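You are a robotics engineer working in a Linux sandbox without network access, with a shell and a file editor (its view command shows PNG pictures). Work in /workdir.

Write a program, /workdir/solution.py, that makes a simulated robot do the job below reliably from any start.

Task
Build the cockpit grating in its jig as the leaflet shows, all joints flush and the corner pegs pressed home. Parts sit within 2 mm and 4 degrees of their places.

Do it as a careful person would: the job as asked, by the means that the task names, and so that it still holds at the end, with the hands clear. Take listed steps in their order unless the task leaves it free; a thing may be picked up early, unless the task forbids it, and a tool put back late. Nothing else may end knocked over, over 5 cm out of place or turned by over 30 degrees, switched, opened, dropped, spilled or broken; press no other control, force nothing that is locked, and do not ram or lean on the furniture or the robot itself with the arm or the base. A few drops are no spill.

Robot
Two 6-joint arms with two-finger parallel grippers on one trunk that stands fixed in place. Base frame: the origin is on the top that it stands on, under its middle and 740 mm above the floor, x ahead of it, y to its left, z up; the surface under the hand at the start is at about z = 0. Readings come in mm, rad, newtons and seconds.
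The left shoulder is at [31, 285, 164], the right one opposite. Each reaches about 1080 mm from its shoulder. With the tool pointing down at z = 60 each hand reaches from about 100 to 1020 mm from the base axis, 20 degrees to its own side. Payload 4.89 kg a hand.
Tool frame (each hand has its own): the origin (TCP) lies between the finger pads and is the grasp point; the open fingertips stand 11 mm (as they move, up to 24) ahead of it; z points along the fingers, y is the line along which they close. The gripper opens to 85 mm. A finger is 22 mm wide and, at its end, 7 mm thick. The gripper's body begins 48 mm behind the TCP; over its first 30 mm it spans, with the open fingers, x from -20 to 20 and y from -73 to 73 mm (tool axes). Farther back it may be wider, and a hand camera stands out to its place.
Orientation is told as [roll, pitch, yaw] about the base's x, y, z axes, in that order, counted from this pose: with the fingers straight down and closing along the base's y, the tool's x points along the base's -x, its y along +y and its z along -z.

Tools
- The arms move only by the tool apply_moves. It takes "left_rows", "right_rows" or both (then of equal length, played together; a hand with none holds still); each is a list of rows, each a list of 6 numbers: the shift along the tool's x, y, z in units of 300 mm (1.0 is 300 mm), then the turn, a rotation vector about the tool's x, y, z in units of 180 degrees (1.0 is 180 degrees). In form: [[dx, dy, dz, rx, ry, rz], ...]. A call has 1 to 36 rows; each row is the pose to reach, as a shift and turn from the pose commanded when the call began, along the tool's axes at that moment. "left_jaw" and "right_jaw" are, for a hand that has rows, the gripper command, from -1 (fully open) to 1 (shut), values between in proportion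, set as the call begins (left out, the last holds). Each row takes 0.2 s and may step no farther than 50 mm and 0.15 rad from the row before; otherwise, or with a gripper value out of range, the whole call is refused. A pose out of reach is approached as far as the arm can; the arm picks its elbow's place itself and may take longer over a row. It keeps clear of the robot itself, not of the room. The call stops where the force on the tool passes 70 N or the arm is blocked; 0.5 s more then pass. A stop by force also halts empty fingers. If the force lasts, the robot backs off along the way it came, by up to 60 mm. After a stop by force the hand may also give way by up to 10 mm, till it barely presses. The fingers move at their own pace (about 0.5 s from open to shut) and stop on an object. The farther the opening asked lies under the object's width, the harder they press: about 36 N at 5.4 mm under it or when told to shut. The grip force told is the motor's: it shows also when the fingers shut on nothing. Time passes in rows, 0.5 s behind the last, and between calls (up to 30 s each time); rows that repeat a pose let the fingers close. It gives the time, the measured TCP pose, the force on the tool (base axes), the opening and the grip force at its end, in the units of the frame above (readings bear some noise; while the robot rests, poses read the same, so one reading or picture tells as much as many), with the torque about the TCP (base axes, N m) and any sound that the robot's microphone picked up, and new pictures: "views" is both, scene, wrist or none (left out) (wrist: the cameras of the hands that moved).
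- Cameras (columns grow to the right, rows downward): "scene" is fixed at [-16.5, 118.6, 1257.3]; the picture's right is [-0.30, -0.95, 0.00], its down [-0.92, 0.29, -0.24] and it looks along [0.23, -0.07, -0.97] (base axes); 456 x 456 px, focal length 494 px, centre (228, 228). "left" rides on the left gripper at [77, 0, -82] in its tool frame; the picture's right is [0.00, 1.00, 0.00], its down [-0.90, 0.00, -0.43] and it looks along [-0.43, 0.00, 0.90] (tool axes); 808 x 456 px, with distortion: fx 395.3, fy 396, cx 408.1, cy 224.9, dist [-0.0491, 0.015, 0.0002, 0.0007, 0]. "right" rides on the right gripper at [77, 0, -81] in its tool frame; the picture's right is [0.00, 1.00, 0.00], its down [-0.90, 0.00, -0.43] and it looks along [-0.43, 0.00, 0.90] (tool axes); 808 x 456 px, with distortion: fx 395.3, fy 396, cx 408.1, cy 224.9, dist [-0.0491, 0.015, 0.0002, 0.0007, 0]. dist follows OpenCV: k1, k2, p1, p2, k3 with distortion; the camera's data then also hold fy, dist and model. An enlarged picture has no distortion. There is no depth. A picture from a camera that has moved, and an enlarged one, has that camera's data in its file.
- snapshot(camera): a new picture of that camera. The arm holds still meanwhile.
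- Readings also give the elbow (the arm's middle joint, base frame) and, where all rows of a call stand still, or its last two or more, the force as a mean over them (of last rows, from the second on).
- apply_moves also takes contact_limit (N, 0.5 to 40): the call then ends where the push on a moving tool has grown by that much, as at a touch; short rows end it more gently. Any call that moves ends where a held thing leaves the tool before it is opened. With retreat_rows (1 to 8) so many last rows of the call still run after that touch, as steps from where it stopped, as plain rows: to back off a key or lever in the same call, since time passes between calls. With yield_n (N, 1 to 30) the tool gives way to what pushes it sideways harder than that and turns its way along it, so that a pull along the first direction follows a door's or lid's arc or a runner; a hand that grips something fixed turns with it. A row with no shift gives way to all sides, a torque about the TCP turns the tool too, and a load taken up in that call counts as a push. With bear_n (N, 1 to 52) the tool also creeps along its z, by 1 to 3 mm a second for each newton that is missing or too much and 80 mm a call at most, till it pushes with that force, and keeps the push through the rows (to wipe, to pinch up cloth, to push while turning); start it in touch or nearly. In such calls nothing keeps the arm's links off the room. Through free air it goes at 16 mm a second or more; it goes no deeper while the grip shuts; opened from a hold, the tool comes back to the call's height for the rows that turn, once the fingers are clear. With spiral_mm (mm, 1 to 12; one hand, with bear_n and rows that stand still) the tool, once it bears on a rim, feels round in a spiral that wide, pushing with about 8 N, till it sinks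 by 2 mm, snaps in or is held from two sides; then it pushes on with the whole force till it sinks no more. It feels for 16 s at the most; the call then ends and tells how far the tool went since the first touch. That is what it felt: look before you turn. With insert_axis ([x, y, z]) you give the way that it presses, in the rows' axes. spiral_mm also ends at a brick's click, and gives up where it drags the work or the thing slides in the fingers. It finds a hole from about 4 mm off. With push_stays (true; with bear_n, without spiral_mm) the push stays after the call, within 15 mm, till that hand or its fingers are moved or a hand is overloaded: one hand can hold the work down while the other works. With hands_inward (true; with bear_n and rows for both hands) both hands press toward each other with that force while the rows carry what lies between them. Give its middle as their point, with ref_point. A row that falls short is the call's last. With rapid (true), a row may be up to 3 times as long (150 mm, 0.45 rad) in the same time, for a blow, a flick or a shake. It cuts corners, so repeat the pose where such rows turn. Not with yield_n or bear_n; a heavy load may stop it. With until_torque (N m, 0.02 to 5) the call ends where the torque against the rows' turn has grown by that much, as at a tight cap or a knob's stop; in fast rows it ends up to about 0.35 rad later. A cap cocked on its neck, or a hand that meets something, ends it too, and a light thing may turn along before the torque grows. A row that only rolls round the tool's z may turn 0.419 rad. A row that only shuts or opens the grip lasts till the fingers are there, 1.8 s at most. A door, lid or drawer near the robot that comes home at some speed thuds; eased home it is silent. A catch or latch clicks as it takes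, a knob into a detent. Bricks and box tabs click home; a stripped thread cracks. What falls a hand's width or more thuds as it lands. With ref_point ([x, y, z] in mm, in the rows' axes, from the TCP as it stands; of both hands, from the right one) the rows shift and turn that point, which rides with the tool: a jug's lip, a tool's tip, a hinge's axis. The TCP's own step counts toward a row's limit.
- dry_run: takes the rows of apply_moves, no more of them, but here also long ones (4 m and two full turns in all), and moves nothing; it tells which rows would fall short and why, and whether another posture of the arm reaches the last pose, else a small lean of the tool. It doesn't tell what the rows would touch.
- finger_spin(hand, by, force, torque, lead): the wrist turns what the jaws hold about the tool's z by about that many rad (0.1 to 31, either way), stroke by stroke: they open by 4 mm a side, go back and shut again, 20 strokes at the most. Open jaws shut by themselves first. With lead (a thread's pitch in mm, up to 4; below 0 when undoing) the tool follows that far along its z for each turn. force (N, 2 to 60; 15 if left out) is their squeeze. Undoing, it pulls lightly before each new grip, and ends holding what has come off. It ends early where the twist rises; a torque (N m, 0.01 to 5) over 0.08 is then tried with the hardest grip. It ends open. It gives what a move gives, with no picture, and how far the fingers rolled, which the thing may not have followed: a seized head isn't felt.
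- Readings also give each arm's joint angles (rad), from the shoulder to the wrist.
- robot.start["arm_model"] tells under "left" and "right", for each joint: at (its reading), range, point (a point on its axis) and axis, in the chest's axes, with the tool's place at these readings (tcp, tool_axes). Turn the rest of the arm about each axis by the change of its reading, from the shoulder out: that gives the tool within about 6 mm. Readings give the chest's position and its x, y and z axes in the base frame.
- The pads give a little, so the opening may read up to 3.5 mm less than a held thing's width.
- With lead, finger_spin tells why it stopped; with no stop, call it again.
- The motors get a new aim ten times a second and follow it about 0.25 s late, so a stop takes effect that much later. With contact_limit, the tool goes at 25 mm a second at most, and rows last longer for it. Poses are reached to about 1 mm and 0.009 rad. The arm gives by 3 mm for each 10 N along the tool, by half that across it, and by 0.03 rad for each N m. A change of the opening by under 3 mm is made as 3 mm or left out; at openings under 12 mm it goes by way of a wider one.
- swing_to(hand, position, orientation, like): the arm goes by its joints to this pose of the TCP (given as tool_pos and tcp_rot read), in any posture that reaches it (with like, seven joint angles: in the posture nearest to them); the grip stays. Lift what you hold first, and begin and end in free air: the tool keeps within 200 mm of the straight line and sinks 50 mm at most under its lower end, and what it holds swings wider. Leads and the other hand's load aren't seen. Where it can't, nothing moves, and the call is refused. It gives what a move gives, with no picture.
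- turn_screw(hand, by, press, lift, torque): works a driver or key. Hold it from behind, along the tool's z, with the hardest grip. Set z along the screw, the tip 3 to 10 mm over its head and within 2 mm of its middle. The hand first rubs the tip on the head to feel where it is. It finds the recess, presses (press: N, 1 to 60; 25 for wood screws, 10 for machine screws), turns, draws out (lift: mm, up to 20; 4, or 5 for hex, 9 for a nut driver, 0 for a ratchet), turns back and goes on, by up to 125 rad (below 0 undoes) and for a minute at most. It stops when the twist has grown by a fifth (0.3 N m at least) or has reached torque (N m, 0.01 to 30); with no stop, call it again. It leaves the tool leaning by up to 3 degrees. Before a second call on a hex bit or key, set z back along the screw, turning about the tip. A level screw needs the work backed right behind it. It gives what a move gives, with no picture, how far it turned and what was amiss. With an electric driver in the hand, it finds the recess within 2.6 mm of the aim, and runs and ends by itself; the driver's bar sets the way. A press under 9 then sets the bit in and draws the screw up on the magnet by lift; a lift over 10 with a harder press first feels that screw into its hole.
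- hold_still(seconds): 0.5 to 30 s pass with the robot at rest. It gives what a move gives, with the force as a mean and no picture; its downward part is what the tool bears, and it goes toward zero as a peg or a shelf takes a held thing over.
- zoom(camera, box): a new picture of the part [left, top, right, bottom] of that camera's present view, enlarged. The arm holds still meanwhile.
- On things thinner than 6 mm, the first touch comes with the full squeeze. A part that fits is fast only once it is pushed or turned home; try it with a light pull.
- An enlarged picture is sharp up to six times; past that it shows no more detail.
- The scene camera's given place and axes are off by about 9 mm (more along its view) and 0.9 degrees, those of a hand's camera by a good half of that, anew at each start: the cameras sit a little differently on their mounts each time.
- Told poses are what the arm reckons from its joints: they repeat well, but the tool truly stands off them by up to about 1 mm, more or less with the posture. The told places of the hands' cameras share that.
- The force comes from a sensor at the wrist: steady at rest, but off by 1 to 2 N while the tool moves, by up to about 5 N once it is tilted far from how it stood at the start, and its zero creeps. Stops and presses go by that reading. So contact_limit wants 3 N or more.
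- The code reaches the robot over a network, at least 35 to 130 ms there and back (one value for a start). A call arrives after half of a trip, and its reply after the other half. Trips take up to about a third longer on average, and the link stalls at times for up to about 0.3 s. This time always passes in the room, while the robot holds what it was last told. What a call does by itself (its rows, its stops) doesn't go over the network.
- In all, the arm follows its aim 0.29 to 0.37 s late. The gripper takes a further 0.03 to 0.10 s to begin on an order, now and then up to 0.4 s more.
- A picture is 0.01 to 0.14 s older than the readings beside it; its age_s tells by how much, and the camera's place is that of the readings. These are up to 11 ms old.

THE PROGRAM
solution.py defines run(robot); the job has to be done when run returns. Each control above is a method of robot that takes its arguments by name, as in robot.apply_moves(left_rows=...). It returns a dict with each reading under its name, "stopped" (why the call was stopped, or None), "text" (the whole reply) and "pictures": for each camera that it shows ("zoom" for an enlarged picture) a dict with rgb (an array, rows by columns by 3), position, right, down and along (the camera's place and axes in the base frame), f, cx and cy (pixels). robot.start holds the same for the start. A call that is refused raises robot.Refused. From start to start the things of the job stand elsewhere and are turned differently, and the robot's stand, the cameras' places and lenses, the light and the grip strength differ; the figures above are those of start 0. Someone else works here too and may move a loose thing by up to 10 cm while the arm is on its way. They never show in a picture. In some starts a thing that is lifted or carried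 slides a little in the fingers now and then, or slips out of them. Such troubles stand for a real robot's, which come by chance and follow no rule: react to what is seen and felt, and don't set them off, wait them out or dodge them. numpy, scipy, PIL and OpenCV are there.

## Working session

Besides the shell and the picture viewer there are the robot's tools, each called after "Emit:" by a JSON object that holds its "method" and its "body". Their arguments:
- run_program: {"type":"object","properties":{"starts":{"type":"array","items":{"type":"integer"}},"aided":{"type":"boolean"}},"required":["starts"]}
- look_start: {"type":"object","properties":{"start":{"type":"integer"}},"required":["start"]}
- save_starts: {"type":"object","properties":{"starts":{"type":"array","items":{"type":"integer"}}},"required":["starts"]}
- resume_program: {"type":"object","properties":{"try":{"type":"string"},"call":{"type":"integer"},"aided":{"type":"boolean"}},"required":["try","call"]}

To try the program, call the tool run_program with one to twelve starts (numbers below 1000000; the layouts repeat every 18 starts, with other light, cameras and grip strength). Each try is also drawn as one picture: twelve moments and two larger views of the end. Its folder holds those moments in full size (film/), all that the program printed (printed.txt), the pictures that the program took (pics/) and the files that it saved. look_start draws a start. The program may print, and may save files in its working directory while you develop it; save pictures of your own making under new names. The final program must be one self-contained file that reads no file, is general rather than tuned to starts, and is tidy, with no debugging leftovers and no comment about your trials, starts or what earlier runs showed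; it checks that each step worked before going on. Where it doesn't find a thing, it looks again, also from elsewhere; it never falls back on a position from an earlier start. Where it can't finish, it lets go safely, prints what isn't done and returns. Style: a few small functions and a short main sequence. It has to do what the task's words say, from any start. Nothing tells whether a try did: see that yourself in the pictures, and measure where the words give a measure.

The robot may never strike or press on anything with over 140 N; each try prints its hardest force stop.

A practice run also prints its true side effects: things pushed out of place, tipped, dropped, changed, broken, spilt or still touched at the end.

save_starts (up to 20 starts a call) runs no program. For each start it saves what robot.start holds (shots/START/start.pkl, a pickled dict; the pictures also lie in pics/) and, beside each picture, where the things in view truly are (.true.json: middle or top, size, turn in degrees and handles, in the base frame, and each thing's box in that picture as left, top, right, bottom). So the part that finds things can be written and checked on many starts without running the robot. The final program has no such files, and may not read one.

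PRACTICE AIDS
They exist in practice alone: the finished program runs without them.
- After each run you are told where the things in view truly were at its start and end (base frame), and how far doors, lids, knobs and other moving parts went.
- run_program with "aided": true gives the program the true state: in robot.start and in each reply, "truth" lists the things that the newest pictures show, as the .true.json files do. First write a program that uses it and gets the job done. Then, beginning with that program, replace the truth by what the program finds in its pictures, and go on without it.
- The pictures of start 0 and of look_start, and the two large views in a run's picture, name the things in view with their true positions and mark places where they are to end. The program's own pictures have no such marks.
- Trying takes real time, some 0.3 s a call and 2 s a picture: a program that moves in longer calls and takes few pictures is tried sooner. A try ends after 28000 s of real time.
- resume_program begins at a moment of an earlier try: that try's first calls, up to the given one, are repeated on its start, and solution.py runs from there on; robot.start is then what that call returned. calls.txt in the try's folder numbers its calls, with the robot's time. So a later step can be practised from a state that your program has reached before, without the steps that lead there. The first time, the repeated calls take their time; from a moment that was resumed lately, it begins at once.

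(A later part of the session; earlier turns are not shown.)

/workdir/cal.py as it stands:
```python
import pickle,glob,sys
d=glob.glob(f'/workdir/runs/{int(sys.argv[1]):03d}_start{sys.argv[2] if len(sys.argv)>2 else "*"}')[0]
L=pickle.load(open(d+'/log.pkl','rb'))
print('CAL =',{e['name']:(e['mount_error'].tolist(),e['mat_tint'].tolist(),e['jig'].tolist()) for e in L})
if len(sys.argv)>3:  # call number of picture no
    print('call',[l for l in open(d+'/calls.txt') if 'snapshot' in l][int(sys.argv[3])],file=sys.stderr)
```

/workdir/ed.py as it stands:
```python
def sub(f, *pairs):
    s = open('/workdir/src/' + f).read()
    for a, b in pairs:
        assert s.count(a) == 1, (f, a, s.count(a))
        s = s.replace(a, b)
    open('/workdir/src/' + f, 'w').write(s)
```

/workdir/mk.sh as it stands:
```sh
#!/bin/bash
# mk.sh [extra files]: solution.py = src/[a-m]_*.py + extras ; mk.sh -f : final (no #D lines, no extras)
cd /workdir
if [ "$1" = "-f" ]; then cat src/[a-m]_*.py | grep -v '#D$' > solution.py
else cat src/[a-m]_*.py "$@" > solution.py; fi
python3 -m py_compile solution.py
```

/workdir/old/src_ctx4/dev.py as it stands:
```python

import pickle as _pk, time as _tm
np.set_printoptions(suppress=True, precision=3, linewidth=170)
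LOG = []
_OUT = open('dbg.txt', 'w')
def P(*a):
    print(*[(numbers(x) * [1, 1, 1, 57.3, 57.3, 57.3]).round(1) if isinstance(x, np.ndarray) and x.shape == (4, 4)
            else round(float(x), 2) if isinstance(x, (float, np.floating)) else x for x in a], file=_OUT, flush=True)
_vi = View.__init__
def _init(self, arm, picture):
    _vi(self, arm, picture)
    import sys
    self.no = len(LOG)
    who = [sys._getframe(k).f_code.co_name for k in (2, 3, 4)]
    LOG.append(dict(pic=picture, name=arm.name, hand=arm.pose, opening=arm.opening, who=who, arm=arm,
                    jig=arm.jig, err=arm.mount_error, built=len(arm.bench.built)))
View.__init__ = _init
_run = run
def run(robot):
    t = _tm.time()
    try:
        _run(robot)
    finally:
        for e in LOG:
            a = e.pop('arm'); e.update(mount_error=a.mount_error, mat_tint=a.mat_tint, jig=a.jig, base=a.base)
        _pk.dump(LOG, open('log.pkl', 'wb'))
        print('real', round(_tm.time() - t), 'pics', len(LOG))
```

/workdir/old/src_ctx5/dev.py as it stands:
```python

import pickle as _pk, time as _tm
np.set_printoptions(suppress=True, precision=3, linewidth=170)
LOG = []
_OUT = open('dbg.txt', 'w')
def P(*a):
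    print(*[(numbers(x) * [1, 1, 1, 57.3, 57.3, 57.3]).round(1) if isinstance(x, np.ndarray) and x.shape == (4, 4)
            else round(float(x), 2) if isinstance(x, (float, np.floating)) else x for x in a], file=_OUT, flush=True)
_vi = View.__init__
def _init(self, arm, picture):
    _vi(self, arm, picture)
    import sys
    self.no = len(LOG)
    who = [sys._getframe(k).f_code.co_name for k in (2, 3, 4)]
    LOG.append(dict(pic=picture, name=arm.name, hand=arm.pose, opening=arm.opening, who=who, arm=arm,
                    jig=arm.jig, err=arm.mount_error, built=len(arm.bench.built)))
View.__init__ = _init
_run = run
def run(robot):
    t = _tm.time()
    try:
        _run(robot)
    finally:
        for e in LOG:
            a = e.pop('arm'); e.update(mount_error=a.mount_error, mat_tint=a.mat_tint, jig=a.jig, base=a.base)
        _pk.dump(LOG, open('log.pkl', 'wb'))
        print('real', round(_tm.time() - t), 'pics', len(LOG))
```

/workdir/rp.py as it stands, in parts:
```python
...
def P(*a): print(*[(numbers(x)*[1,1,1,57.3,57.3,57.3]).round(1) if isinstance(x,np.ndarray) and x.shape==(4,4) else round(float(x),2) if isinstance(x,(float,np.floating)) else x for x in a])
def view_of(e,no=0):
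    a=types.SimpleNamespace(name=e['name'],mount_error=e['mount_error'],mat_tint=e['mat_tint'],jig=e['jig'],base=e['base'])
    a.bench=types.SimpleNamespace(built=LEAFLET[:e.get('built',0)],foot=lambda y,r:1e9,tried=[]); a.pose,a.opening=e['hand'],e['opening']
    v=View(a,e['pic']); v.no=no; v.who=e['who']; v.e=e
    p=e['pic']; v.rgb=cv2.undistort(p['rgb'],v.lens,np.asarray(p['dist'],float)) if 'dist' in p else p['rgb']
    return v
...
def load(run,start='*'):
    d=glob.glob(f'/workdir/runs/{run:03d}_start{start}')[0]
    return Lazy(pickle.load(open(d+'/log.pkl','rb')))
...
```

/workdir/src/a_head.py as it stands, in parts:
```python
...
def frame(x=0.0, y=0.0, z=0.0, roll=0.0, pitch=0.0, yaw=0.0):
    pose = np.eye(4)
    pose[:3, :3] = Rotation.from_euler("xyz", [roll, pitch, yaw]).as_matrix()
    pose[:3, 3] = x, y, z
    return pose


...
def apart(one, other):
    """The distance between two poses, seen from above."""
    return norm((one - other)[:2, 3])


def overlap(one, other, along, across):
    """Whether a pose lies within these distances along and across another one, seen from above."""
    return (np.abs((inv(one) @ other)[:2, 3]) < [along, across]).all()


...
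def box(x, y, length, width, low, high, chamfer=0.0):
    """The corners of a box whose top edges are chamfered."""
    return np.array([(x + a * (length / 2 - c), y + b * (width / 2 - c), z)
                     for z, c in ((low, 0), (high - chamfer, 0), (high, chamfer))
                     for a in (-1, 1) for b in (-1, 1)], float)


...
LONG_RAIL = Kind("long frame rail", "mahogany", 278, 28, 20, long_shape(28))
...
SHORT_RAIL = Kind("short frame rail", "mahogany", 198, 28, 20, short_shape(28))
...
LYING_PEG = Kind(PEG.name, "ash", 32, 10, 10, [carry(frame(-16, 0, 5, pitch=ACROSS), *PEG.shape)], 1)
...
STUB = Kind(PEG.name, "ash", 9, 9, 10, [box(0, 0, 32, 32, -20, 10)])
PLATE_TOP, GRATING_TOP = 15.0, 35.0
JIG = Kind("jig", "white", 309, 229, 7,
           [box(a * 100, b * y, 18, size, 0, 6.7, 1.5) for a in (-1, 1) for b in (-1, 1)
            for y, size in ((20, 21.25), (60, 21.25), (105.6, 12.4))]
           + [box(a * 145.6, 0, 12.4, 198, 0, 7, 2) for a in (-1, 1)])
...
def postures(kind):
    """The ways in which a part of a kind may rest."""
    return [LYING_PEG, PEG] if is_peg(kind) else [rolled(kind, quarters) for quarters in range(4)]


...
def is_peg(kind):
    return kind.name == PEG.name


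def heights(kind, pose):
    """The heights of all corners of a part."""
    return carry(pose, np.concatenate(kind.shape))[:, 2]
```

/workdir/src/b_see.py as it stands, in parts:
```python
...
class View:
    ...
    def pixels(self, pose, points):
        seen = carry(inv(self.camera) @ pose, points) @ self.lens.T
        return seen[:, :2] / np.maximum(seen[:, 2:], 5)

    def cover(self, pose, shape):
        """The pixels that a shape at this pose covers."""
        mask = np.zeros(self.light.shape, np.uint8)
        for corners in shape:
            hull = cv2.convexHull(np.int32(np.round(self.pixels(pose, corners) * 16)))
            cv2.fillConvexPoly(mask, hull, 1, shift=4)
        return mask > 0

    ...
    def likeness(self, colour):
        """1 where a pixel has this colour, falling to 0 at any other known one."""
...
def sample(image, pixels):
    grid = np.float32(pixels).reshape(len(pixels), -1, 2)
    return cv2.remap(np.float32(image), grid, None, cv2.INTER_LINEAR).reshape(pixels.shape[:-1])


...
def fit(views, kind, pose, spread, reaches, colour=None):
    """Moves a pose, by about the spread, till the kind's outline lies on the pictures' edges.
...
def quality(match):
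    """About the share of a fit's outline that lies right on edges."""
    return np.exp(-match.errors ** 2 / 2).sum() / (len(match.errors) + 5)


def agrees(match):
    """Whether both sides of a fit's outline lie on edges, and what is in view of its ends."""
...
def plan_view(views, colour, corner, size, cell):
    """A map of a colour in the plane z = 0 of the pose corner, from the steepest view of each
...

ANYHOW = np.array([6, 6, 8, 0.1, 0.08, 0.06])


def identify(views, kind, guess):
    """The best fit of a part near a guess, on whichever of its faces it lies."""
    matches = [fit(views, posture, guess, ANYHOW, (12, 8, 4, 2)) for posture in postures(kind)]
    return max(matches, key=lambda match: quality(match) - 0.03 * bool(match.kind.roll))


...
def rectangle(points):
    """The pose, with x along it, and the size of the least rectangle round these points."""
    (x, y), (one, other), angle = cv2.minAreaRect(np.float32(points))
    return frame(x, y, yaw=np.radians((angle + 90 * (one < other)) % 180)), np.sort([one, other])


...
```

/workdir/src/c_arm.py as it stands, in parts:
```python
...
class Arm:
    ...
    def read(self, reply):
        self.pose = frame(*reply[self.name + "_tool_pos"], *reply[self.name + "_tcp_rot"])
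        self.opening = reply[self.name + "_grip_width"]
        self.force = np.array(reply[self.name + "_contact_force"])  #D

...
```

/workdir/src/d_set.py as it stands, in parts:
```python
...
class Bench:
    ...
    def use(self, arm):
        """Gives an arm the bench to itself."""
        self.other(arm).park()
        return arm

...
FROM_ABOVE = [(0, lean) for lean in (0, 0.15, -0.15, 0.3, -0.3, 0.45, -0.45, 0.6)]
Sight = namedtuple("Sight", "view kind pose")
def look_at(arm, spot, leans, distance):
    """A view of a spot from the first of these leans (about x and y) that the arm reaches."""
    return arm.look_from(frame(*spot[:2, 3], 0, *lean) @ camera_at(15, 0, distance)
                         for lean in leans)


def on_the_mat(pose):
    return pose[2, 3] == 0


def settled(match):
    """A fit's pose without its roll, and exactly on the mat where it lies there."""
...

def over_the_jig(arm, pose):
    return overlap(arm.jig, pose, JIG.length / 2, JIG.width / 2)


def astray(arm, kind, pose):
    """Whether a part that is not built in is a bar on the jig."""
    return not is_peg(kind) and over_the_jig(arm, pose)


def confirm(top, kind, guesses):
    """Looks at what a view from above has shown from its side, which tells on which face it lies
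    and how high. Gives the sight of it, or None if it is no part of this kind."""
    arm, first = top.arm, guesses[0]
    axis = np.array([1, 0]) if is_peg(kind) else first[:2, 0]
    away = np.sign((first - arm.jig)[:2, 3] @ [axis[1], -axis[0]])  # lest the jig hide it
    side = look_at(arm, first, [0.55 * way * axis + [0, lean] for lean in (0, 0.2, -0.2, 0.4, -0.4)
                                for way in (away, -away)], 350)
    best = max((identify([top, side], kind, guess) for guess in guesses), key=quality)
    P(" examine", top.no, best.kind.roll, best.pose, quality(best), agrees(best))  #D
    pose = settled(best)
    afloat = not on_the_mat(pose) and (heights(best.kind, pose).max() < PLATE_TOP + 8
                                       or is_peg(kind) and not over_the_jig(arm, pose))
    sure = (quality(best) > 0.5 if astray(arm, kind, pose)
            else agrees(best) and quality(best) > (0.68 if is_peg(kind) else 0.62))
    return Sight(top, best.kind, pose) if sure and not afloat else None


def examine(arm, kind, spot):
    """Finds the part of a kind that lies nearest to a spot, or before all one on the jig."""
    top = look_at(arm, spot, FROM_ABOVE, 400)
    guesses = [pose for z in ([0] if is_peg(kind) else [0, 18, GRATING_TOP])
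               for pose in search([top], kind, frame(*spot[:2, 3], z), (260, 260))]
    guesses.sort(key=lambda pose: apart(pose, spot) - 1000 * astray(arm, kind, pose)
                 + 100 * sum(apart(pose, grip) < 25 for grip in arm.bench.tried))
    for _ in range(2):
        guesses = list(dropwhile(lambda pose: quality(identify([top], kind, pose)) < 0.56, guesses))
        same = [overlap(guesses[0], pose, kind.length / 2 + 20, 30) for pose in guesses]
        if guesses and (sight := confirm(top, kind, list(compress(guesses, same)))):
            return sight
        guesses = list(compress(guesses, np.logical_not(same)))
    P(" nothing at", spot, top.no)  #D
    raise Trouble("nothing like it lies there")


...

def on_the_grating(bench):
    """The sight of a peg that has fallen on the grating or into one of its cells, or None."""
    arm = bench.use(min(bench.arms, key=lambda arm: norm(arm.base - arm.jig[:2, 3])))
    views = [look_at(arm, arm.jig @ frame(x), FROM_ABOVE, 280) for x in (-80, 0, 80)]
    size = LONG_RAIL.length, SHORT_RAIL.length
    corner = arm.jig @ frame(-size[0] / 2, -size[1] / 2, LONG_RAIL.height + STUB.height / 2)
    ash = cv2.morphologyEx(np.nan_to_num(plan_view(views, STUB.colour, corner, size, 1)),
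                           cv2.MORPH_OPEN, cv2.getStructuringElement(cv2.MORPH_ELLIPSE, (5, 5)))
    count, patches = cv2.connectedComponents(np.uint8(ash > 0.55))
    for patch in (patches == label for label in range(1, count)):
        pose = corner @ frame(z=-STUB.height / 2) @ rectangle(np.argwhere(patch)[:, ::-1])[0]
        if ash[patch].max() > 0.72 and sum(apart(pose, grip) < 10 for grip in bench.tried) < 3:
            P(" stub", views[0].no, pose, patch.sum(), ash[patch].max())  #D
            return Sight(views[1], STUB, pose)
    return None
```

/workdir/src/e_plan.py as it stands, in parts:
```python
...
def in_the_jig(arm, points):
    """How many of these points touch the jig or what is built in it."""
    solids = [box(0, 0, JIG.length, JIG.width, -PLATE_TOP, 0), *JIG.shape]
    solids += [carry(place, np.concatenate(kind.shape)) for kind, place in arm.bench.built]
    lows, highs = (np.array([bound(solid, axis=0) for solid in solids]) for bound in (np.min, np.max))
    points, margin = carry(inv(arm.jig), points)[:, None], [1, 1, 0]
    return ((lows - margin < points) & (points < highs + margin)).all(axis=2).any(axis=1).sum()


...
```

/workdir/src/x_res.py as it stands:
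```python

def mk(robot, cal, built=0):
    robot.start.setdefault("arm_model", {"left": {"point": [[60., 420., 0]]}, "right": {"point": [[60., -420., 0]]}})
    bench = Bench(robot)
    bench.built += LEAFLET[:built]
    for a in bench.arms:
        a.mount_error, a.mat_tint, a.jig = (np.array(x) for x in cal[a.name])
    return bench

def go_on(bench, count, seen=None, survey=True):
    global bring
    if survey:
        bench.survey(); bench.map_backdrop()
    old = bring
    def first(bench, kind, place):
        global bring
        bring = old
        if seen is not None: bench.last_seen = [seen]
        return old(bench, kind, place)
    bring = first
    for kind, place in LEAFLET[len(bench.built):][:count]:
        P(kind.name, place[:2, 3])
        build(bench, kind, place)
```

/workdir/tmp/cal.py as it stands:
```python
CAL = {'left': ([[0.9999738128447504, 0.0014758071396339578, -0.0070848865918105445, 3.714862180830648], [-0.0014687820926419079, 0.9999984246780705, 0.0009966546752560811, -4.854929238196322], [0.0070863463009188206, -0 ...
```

```bash
cd /workdir && python3 - <<'E'
from ed import sub
sub('b_see.py',
('''ANYHOW = np.array([6, 6, 8, 0.1, 0.08, 0.06])
''','''ANYHOW = np.array([6, 6, 8, 0.1, 0.08, 0.06])
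ASLANT = np.array([6, 6, 8, 0.1, 0.4, 0.3])
'''),
('''    matches = [fit(views, posture, guess, ANYHOW, (12, 8, 4, 2)) for posture in postures(kind)]
''','''    matches = [fit(views, posture, guess, ASLANT if posture is LYING_PEG else ANYHOW, (12, 8, 4, 2))
               for posture in postures(kind)]
'''))
s=open('src/d_set.py').read()
a=s.index('def over_the_jig'); b=s.index('def confirm')
s=s[:a]+'''def over_the_jig(arm, pose, margin=0):
    return overlap(arm.jig, pose, JIG.length / 2 + margin, JIG.width / 2 + margin)


def credible(view, match):
    """Whether a fit is a real part that rests on the mat, or on the jig. There the built parts
    hide some of a bar's edges, and their blurred colours may look like a peg."""
    arm, kind, pose = view.arm, match.kind, settled(match)
    if is_peg(kind):
        ash = np.median(sample(view.likeness(kind.colour), view.pixels(match.pose, *kind.shape) / 2
                               + view.pixels(match.pose, [(0, 0, kind.height / 2)]) / 2))
        return (agrees(match) and quality(match) > 0.68 and ash > 0.55 + 0.13 * over_the_jig(arm, pose)
                and (on_the_mat(pose) or over_the_jig(arm, pose, 20)))
    if not on_the_mat(pose) and heights(kind, pose).max() < PLATE_TOP + 8:
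        return False
    return quality(match) > 0.5 if over_the_jig(arm, pose) else agrees(match) and quality(match) > 0.62


'''+s[b:]
a=s.index('    pose = settled(best)\n'); b=s.index('def examine')
s=s[:a]+'''    return Sight(top, best.kind, settled(best)) if credible(top, best) else None


'''+s[b:]
s=s.replace('''np.median(sample(view.likeness(kind.colour), view.pixels(match.pose, *kind.shape) / 2
                               + view.pixels(match.pose, [(0, 0, kind.height / 2)]) / 2))''',
'''np.median(view.likeness(kind.colour)[view.cover(match.pose, kind.shape)])''')
open('src/d_set.py','w').write(s)
sub('d_set.py',
('''    guesses.sort(key=lambda pose: apart(pose, spot) - 1000 * astray(arm, kind, pose)
                 + 100 * sum(apart(pose, grip) < 25 for grip in arm.bench.tried))
''','''    guesses.sort(key=lambda pose: apart(pose, spot)
                 + (100 if is_peg(kind) else -1000) * over_the_jig(arm, pose)
                 + 100 * sum(apart(pose, grip) < 25 for grip in arm.bench.tried))
'''),
('''    """Finds the part of a kind that lies nearest to a spot, or before all one on the jig."""''',
 '''    """Finds the part of a kind that lies nearest to a spot, or before all a bar on the jig."""'''))
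sub('e_plan.py',
('''    """How many of these points touch the jig or what is built in it."""
    solids = [box(0, 0, JIG.length, JIG.width, -PLATE_TOP, 0), *JIG.shape]
''','''    """How many of these points touch the jig, what is built in it, or the mat round it."""
    solids = [box(0, 0, JIG.length, JIG.width, -PLATE_TOP, 0), *JIG.shape,
              box(0, 0, 600, 600, -100, -PLATE_TOP - 2)]
'''))
s=open('src/d_set.py').read()
a=s.index('def on_the_grating')
s=s[:a]+'''def stubs(views):
    """The poses of ash patches on the grating, with x along them."""
    size = LONG_RAIL.length, SHORT_RAIL.length
    corner = views[0].arm.jig @ frame(-size[0] / 2, -size[1] / 2, LONG_RAIL.height + 5)
    ash = cv2.morphologyEx(np.nan_to_num(plan_view(views, STUB.colour, corner, size, 1)),
                           cv2.MORPH_OPEN, cv2.getStructuringElement(cv2.MORPH_ELLIPSE, (5, 5)))
    count, patches = cv2.connectedComponents(np.uint8(ash > 0.55))
    for patch in (patches == label for label in range(1, count)):
        if ash[patch].max() > 0.72:
            P(" stub", views[0].no, len(views), corner @ rectangle(np.argwhere(patch)[:, ::-1])[0], patch.sum(), ash[patch].max())  #D
            yield corner @ frame(z=-5) @ rectangle(np.argwhere(patch)[:, ::-1])[0]


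def on_the_grating(bench):
    """The sight of a peg that has fallen on the grating or into one of its cells, or None.
    One that stands on an ash batten shows only in a slanting view."""
    arm = bench.use(min(bench.arms, key=lambda arm: norm(arm.base - arm.jig[:2, 3])))
    views = [look_at(arm, arm.jig @ frame(x), FROM_ABOVE, 280) for x in (-80, 0, 80)]
    for pose in chain(stubs(views), stubs(views[:1]), stubs(views[2:])):
        if sum(apart(pose, grip) < 10 for grip in bench.tried) < 3:
            return Sight(views[1], STUB, pose)
    return None
'''
open('src/d_set.py','w').write(s)
E
cat > t1.py <<'E'
import pickle,glob
for s in (320,321,322,323,324,325):
    L=pickle.load(open(f'runs/054_start{s}/log.pkl','rb'))
    I=[i for i,e in enumerate(L) if 'on_the_grating' in e['who'] or '<listcomp>' in e['who']]
    if not I: print(set(tuple(e['who']) for e in L))
    D={I[k]:[L[i] for i in I[k:k+3]] for k in range(0,len(I),3)}
    D=dict(list(D.items())[:12])
    pickle.dump(D,open(f'tmp/stub{s}.pkl','wb')); del L
E
python3 t1.py
cat > t2.py <<'E'
from rp import *
import rp
rp.P=lambda *a:None
for s in (303,304,305,310,318,319,320,321,322,323,324,325):
    D=pickle.load(open(f'tmp/stub{s}.pkl','rb'))
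    for no,E in D.items():
        views=[view_of(e,no) for e in E]
        r=[[tuple(p[:2,3].round().astype(int).tolist()) for p in stubs(v)] for v in (views,views[:1],views[2:])]
        if not r[0] and (r[1] or r[2]): print(s,no,r, views[0].arm.jig[:2,3].round())
E
python3 t2.py | head -50
```

```text
303 107 [[], [], [(340, -55)]] [395.  -0.]
303 114 [[], [], [(339, -55)]] [395.  -0.]
303 138 [[], [], [(340, -55)]] [395.  -0.]
303 145 [[], [], [(379, -57), (339, -55)]] [395.  -0.]
303 157 [[], [], [(340, -55)]] [395.  -0.]
305 264 [[], [(399, -174)], []] [ 396. -149.]
310 103 [[], [], [(456, -288)]] [ 396. -151.]
310 115 [[], [], [(456, -288)]] [ 396. -151.]
310 127 [[], [], [(456, -288)]] [ 396. -151.]
310 139 [[], [], [(456, -288)]] [ 396. -151.]
310 151 [[], [], [(456, -288)]] [ 396. -151.]
310 163 [[], [], [(456, -288)]] [ 396. -151.]
310 175 [[], [], [(456, -288)]] [ 396. -151.]
310 527 [[], [], [(381, -204)]] [ 396. -151.]
310 539 [[], [], [(380, -204)]] [ 396. -151.]
320 107 [[], [], [(489, -85)]] [395.  50.]
320 122 [[], [], [(489, -85)]] [395.  50.]
320 146 [[], [], [(489, -85)]] [395.  50.]
320 160 [[], [], [(489, -85)]] [395.  50.]
320 186 [[], [], [(491, -85)]] [395.  50.]
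320 201 [[], [], [(491, -86)]] [395.  50.]
320 219 [[], [], [(491, -86)]] [395.  50.]
320 234 [[], [], [(491, -85)]] [395.  50.]
320 256 [[], [], [(491, -86)]] [395.  50.]
321 120 [[], [], [(469, -136)]] [396.   1.]
321 126 [[], [], [(469, -136)]] [396.   1.]
323 87 [[], [], [(473, -287)]] [ 396. -150.]
325 80 [[], [(318, 159)], []] [396. 101.]
325 106 [[], [(318, 159)], []] [396. 101.]
325 117 [[], [(318, 159)], []] [396. 101.]
```

```bash
cd /workdir && python3 - <<'E'
from ed import sub
sub('d_set.py',
('''def stubs(views):
    """The poses of ash patches on the grating, with x along them."""
    size = LONG_RAIL.length, SHORT_RAIL.length
''','''def stubs(views, length):
    """The poses of ash patches on so long a stretch of the grating, with x along them."""
    size = length, SHORT_RAIL.length
'''),
('''chain(stubs(views), stubs(views[:1]), stubs(views[2:])):''','''chain(stubs(views, LONG_RAIL.length), stubs(views[:1], 140), stubs(views[2:], 140)):'''))
E
python3 cal.py 54 320 165 > tmp/cal.py; grep -n "snapshot" runs/054_start320/calls.txt | sed -n '168,170p'; grep -n . runs/054_start320/dbg.txt | grep -A3 "corner peg \[-125.   85" | cut -c1-100
cat > tmp/y.py <<'E'

def run(robot):
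    bench = mk(robot, CAL, 15)
    go_on(bench, 1, bench.arms[0].jig)
E
./mk.sh src/x_res.py tmp/cal.py tmp/y.py src/dev.py
```

```text
1010:1010 1749.8 s snapshot
1028:1028 1800.4 s snapshot
1032:1032 1804.5 s snapshot
270:corner peg [-125.   85.]
271: hints corner peg [516.  18.] [ 497. -111.] [ 723. -474.] [ 509. -109.] [666. 455.] [671. 428.]
272:  dry left  row 3, 4 (row 3: joint 3 at its end (1 is at the shoulder); short by 42.0 mm and 0.1
273: examine 168 0 [496.2 -65.6   5.1  -0.2   4.7 -39.7] 0.62 Truecall 987 1701.0 s snapshot
```

```bash
cd /workdir && sed -n '1005,1030p' runs/054_start320/calls.txt | tr '\n' ';'
```

```text
1005 1739.6 s apply_moves;1006 1744.4 s apply_moves;1007 1744.5 s dry_run;1008 1748.5 s apply_moves;1009 1749.8 s apply_moves;1010 1749.8 s snapshot;1011 1751.2 s apply_moves;1012 1753.8 s apply_moves;1013 1756.5 s apply_moves;1014 1759.2 s apply_moves;1015 1761.0 s apply_moves;1016 1762.5 s apply_moves;1017 1763.8 s apply_moves;1018 1765.0 s apply_moves;1019 1767.7 s apply_moves;1020 1770.4 s apply_moves;1021 1771.6 s apply_moves;1022 1772.9 s apply_moves;1023 1788.0 s apply_moves;1024 1791.4 s apply_moves;1025 1791.5 s dry_run;1026 1796.9 s apply_moves;1027 1800.4 s apply_moves;1028 1800.4 s snapshot;1029 1801.3 s dry_run;1030 1801.4 s dry_run;
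```

Emit:
{"method": "resume_program", "body": {"try": "runs/054_start320", "call": 1022}}

```text
start 320: the program ran to its end; ended at 2085 s after 188 calls; force stops 0; side effects: none; picture: runs/055_start320/film.png
truly, at the start (base frame, mm): long frame rail middle [319.0, 267.0, 10.0], turned -3.0 degrees; long frame rail middle [343.0, 330.0, 10.0], turned 0.0 degrees; long batten middle [412.0, 370.0, 10.0], turned 0.0 degrees; long batten middle [480.0, 409.0, 10.0], turned 179.0 degrees; long batten middle [419.0, 562.0, 10.0], turned 0.0 degrees; short frame rail middle [530.0, 186.0, 10.0], turned 95.0 degrees; short frame rail middle [177.0, 50.0, 10.0], turned -160.0 degrees; short batten middle [331.0, -129.0, 10.0], turned 9.0 degrees; ash batten middle [271.0, -265.0, 10.0], turned 28.0 degrees; short batten middle [459.0, -234.0, 10.0], turned -89.0 degrees; ash batten middle [309.0, -356.0, 10.0], turned 1.0 degrees; short batten middle [366.0, -409.0, 10.0], turned 1.0 degrees; corner peg middle [404.0, -236.0, 5.0], turned 67.0 degrees; corner peg middle [537.0, -7.0, 5.0], turned 111.0 degrees; corner peg middle [467.0, -474.0, 5.0], turned -159.0 degrees; corner peg middle [312.0, -459.0, 5.0], turned 33.0 degrees
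truly, at the end (base frame, mm): long frame rail middle [310.0, 50.0, 25.0], turned -90.0 degrees; long frame rail middle [480.0, 50.0, 25.0], turned -90.0 degrees; long batten middle [355.0, 50.0, 25.0], turned 90.0 degrees; long batten middle [435.0, 50.0, 25.0], turned 90.0 degrees; long batten middle [395.0, 50.0, 25.0], turned 90.0 degrees; short frame rail middle [395.0, 175.0, 25.0], turned 180.0 degrees; short frame rail middle [396.0, -75.0, 25.0], turned 180.0 degrees; short batten middle [395.0, -30.0, 25.0], turned 0.0 degrees; ash batten middle [395.0, 90.0, 25.0], turned 180.0 degrees; short batten middle [395.0, 130.0, 25.0], turned 0.0 degrees; ash batten middle [395.0, 10.0, 25.0], turned 0.0 degrees; short batten middle [395.0, 50.0, 25.0], turned 0.0 degrees; corner peg middle [480.0, 175.0, 33.0], turned -167.0 degrees; corner peg middle [310.0, 175.0, 33.0], turned 90.0 degrees; corner peg middle [481.0, -75.0, 33.0], turned -167.0 degrees; corner peg middle [310.0, -75.0, 33.0], turned -131.0 degrees
corner peg: it is no longer where it was seen
real 161 pics 42
```

```bash
cd /workdir && grep -vE "^  dry|^ held" runs/055_start320/dbg.txt | cut -c1-160 | head -60
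```

```text
corner peg [-125.   85.]
 examine 11 1 [322.4 122.3  -0.7  -0.3  43.8  15.9] 0.32 False
 nothing at [394.6  50.1  14.8   0.    0.   89.9] 11
 examine 13 0 [324.6 108.   19.5  -1.6  14.2  29.8] 0.63 True
 examine 13 1 [320.4 -13.9  -1.1  -0.6  31.4  97.6] 0.42 False
 nothing at [394.6  50.1  14.8   0.    0.   89.9] 13
 hints corner peg [ 502. -113.] [687. 648.] [ 730. -528.] [668. 424.] [679. 535.] [670. 525.]
 examine 16 1 [ 499.8 -112.4    7.2   -0.2   28.3  -64.8] 0.78 True
 spare (array([-370]), array([265]))
 plan right [ 499.8 -112.4    7.2    0.    28.3  -64.8] [9. 0. 0.] doubt 0.0 slot [403.6 265.   24.8   0.    0.    0. ]
 hover [ 2.5  0.3  0.4 -0.   0.  -0.7] 0.64 False 26
 sunk [ 1.  -0.1 -1.1  0.  -0.1  0. ]
 grip 9.9 [-0.6 -0.6  4.6]
 examine 30 1 [391.3 260.8   0.4  -0.2   0.2   0.9] 0.88 True
 plan left [391.3 260.8   0.    0.    0.    0.9] [-11.   0.   0.] doubt 0.0 slot [ 394.6 -164.5   99.8   -0.   -45.   -90. ]
 hover [ 0.  0.  0.  0.  0. -0.] 0.0 False 32
TROUBLE it is no longer where it was seen 33 ['time: 1992.8', 'time: 1970.2']
 examine 36 1 [435.8 302.5   0.    0.8   0.1   0.9] 0.88 True
 plan left [435.8 302.5   0.    0.    0.    0.9] [-11.   0.   0.] doubt 0.0 slot [ 394.6 -164.5   99.8   -0.   -45.   -90. ]
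 hover [ 1.2  0.3 -1.7  0.   0.   0.1] 0.89 True 38
 sunk [-0.2 -0.1 -0.4  0.1  0.1  0.2]
 grip 9.9 [-1.4  0.1  0.2]
 inhand [ 0.9 -0.3  0.1  0.  -0.  -0.1] 0.65 False 13 39
 meet [ 393.4 -164.7  114.6   -0.2  -44.6  -89.7] [ 393.5 -210.2  129.6   45.4    0.2    0. ] [-0.7 -1.   0.9]
 grip 9.9 [-0.3 -0.7  2.7]
 inhand [-1.   0.2 -0.7  0.  -0.3  0. ] 0.73 True 18 40
 above [ 0.377 -0.46  21.685]
 stuck [-0.323  0.04  12.785] [0.1 0.6 0.2]
 stuck [0.477 0.24  6.085] [0.1 1.2 9.5]
 home [ 1.177  0.84  -2.915] [-1.8 -0.1 16.9] False
 press -0.02
  bear -1.62 [-6.8 -1.3 33.7] False
```

```bash
cd /workdir && ./mk.sh src/dev.py
rm -rf runs/0[0-3]*/pics runs/04[0-7]*/pics
```

```text
(no output)
```

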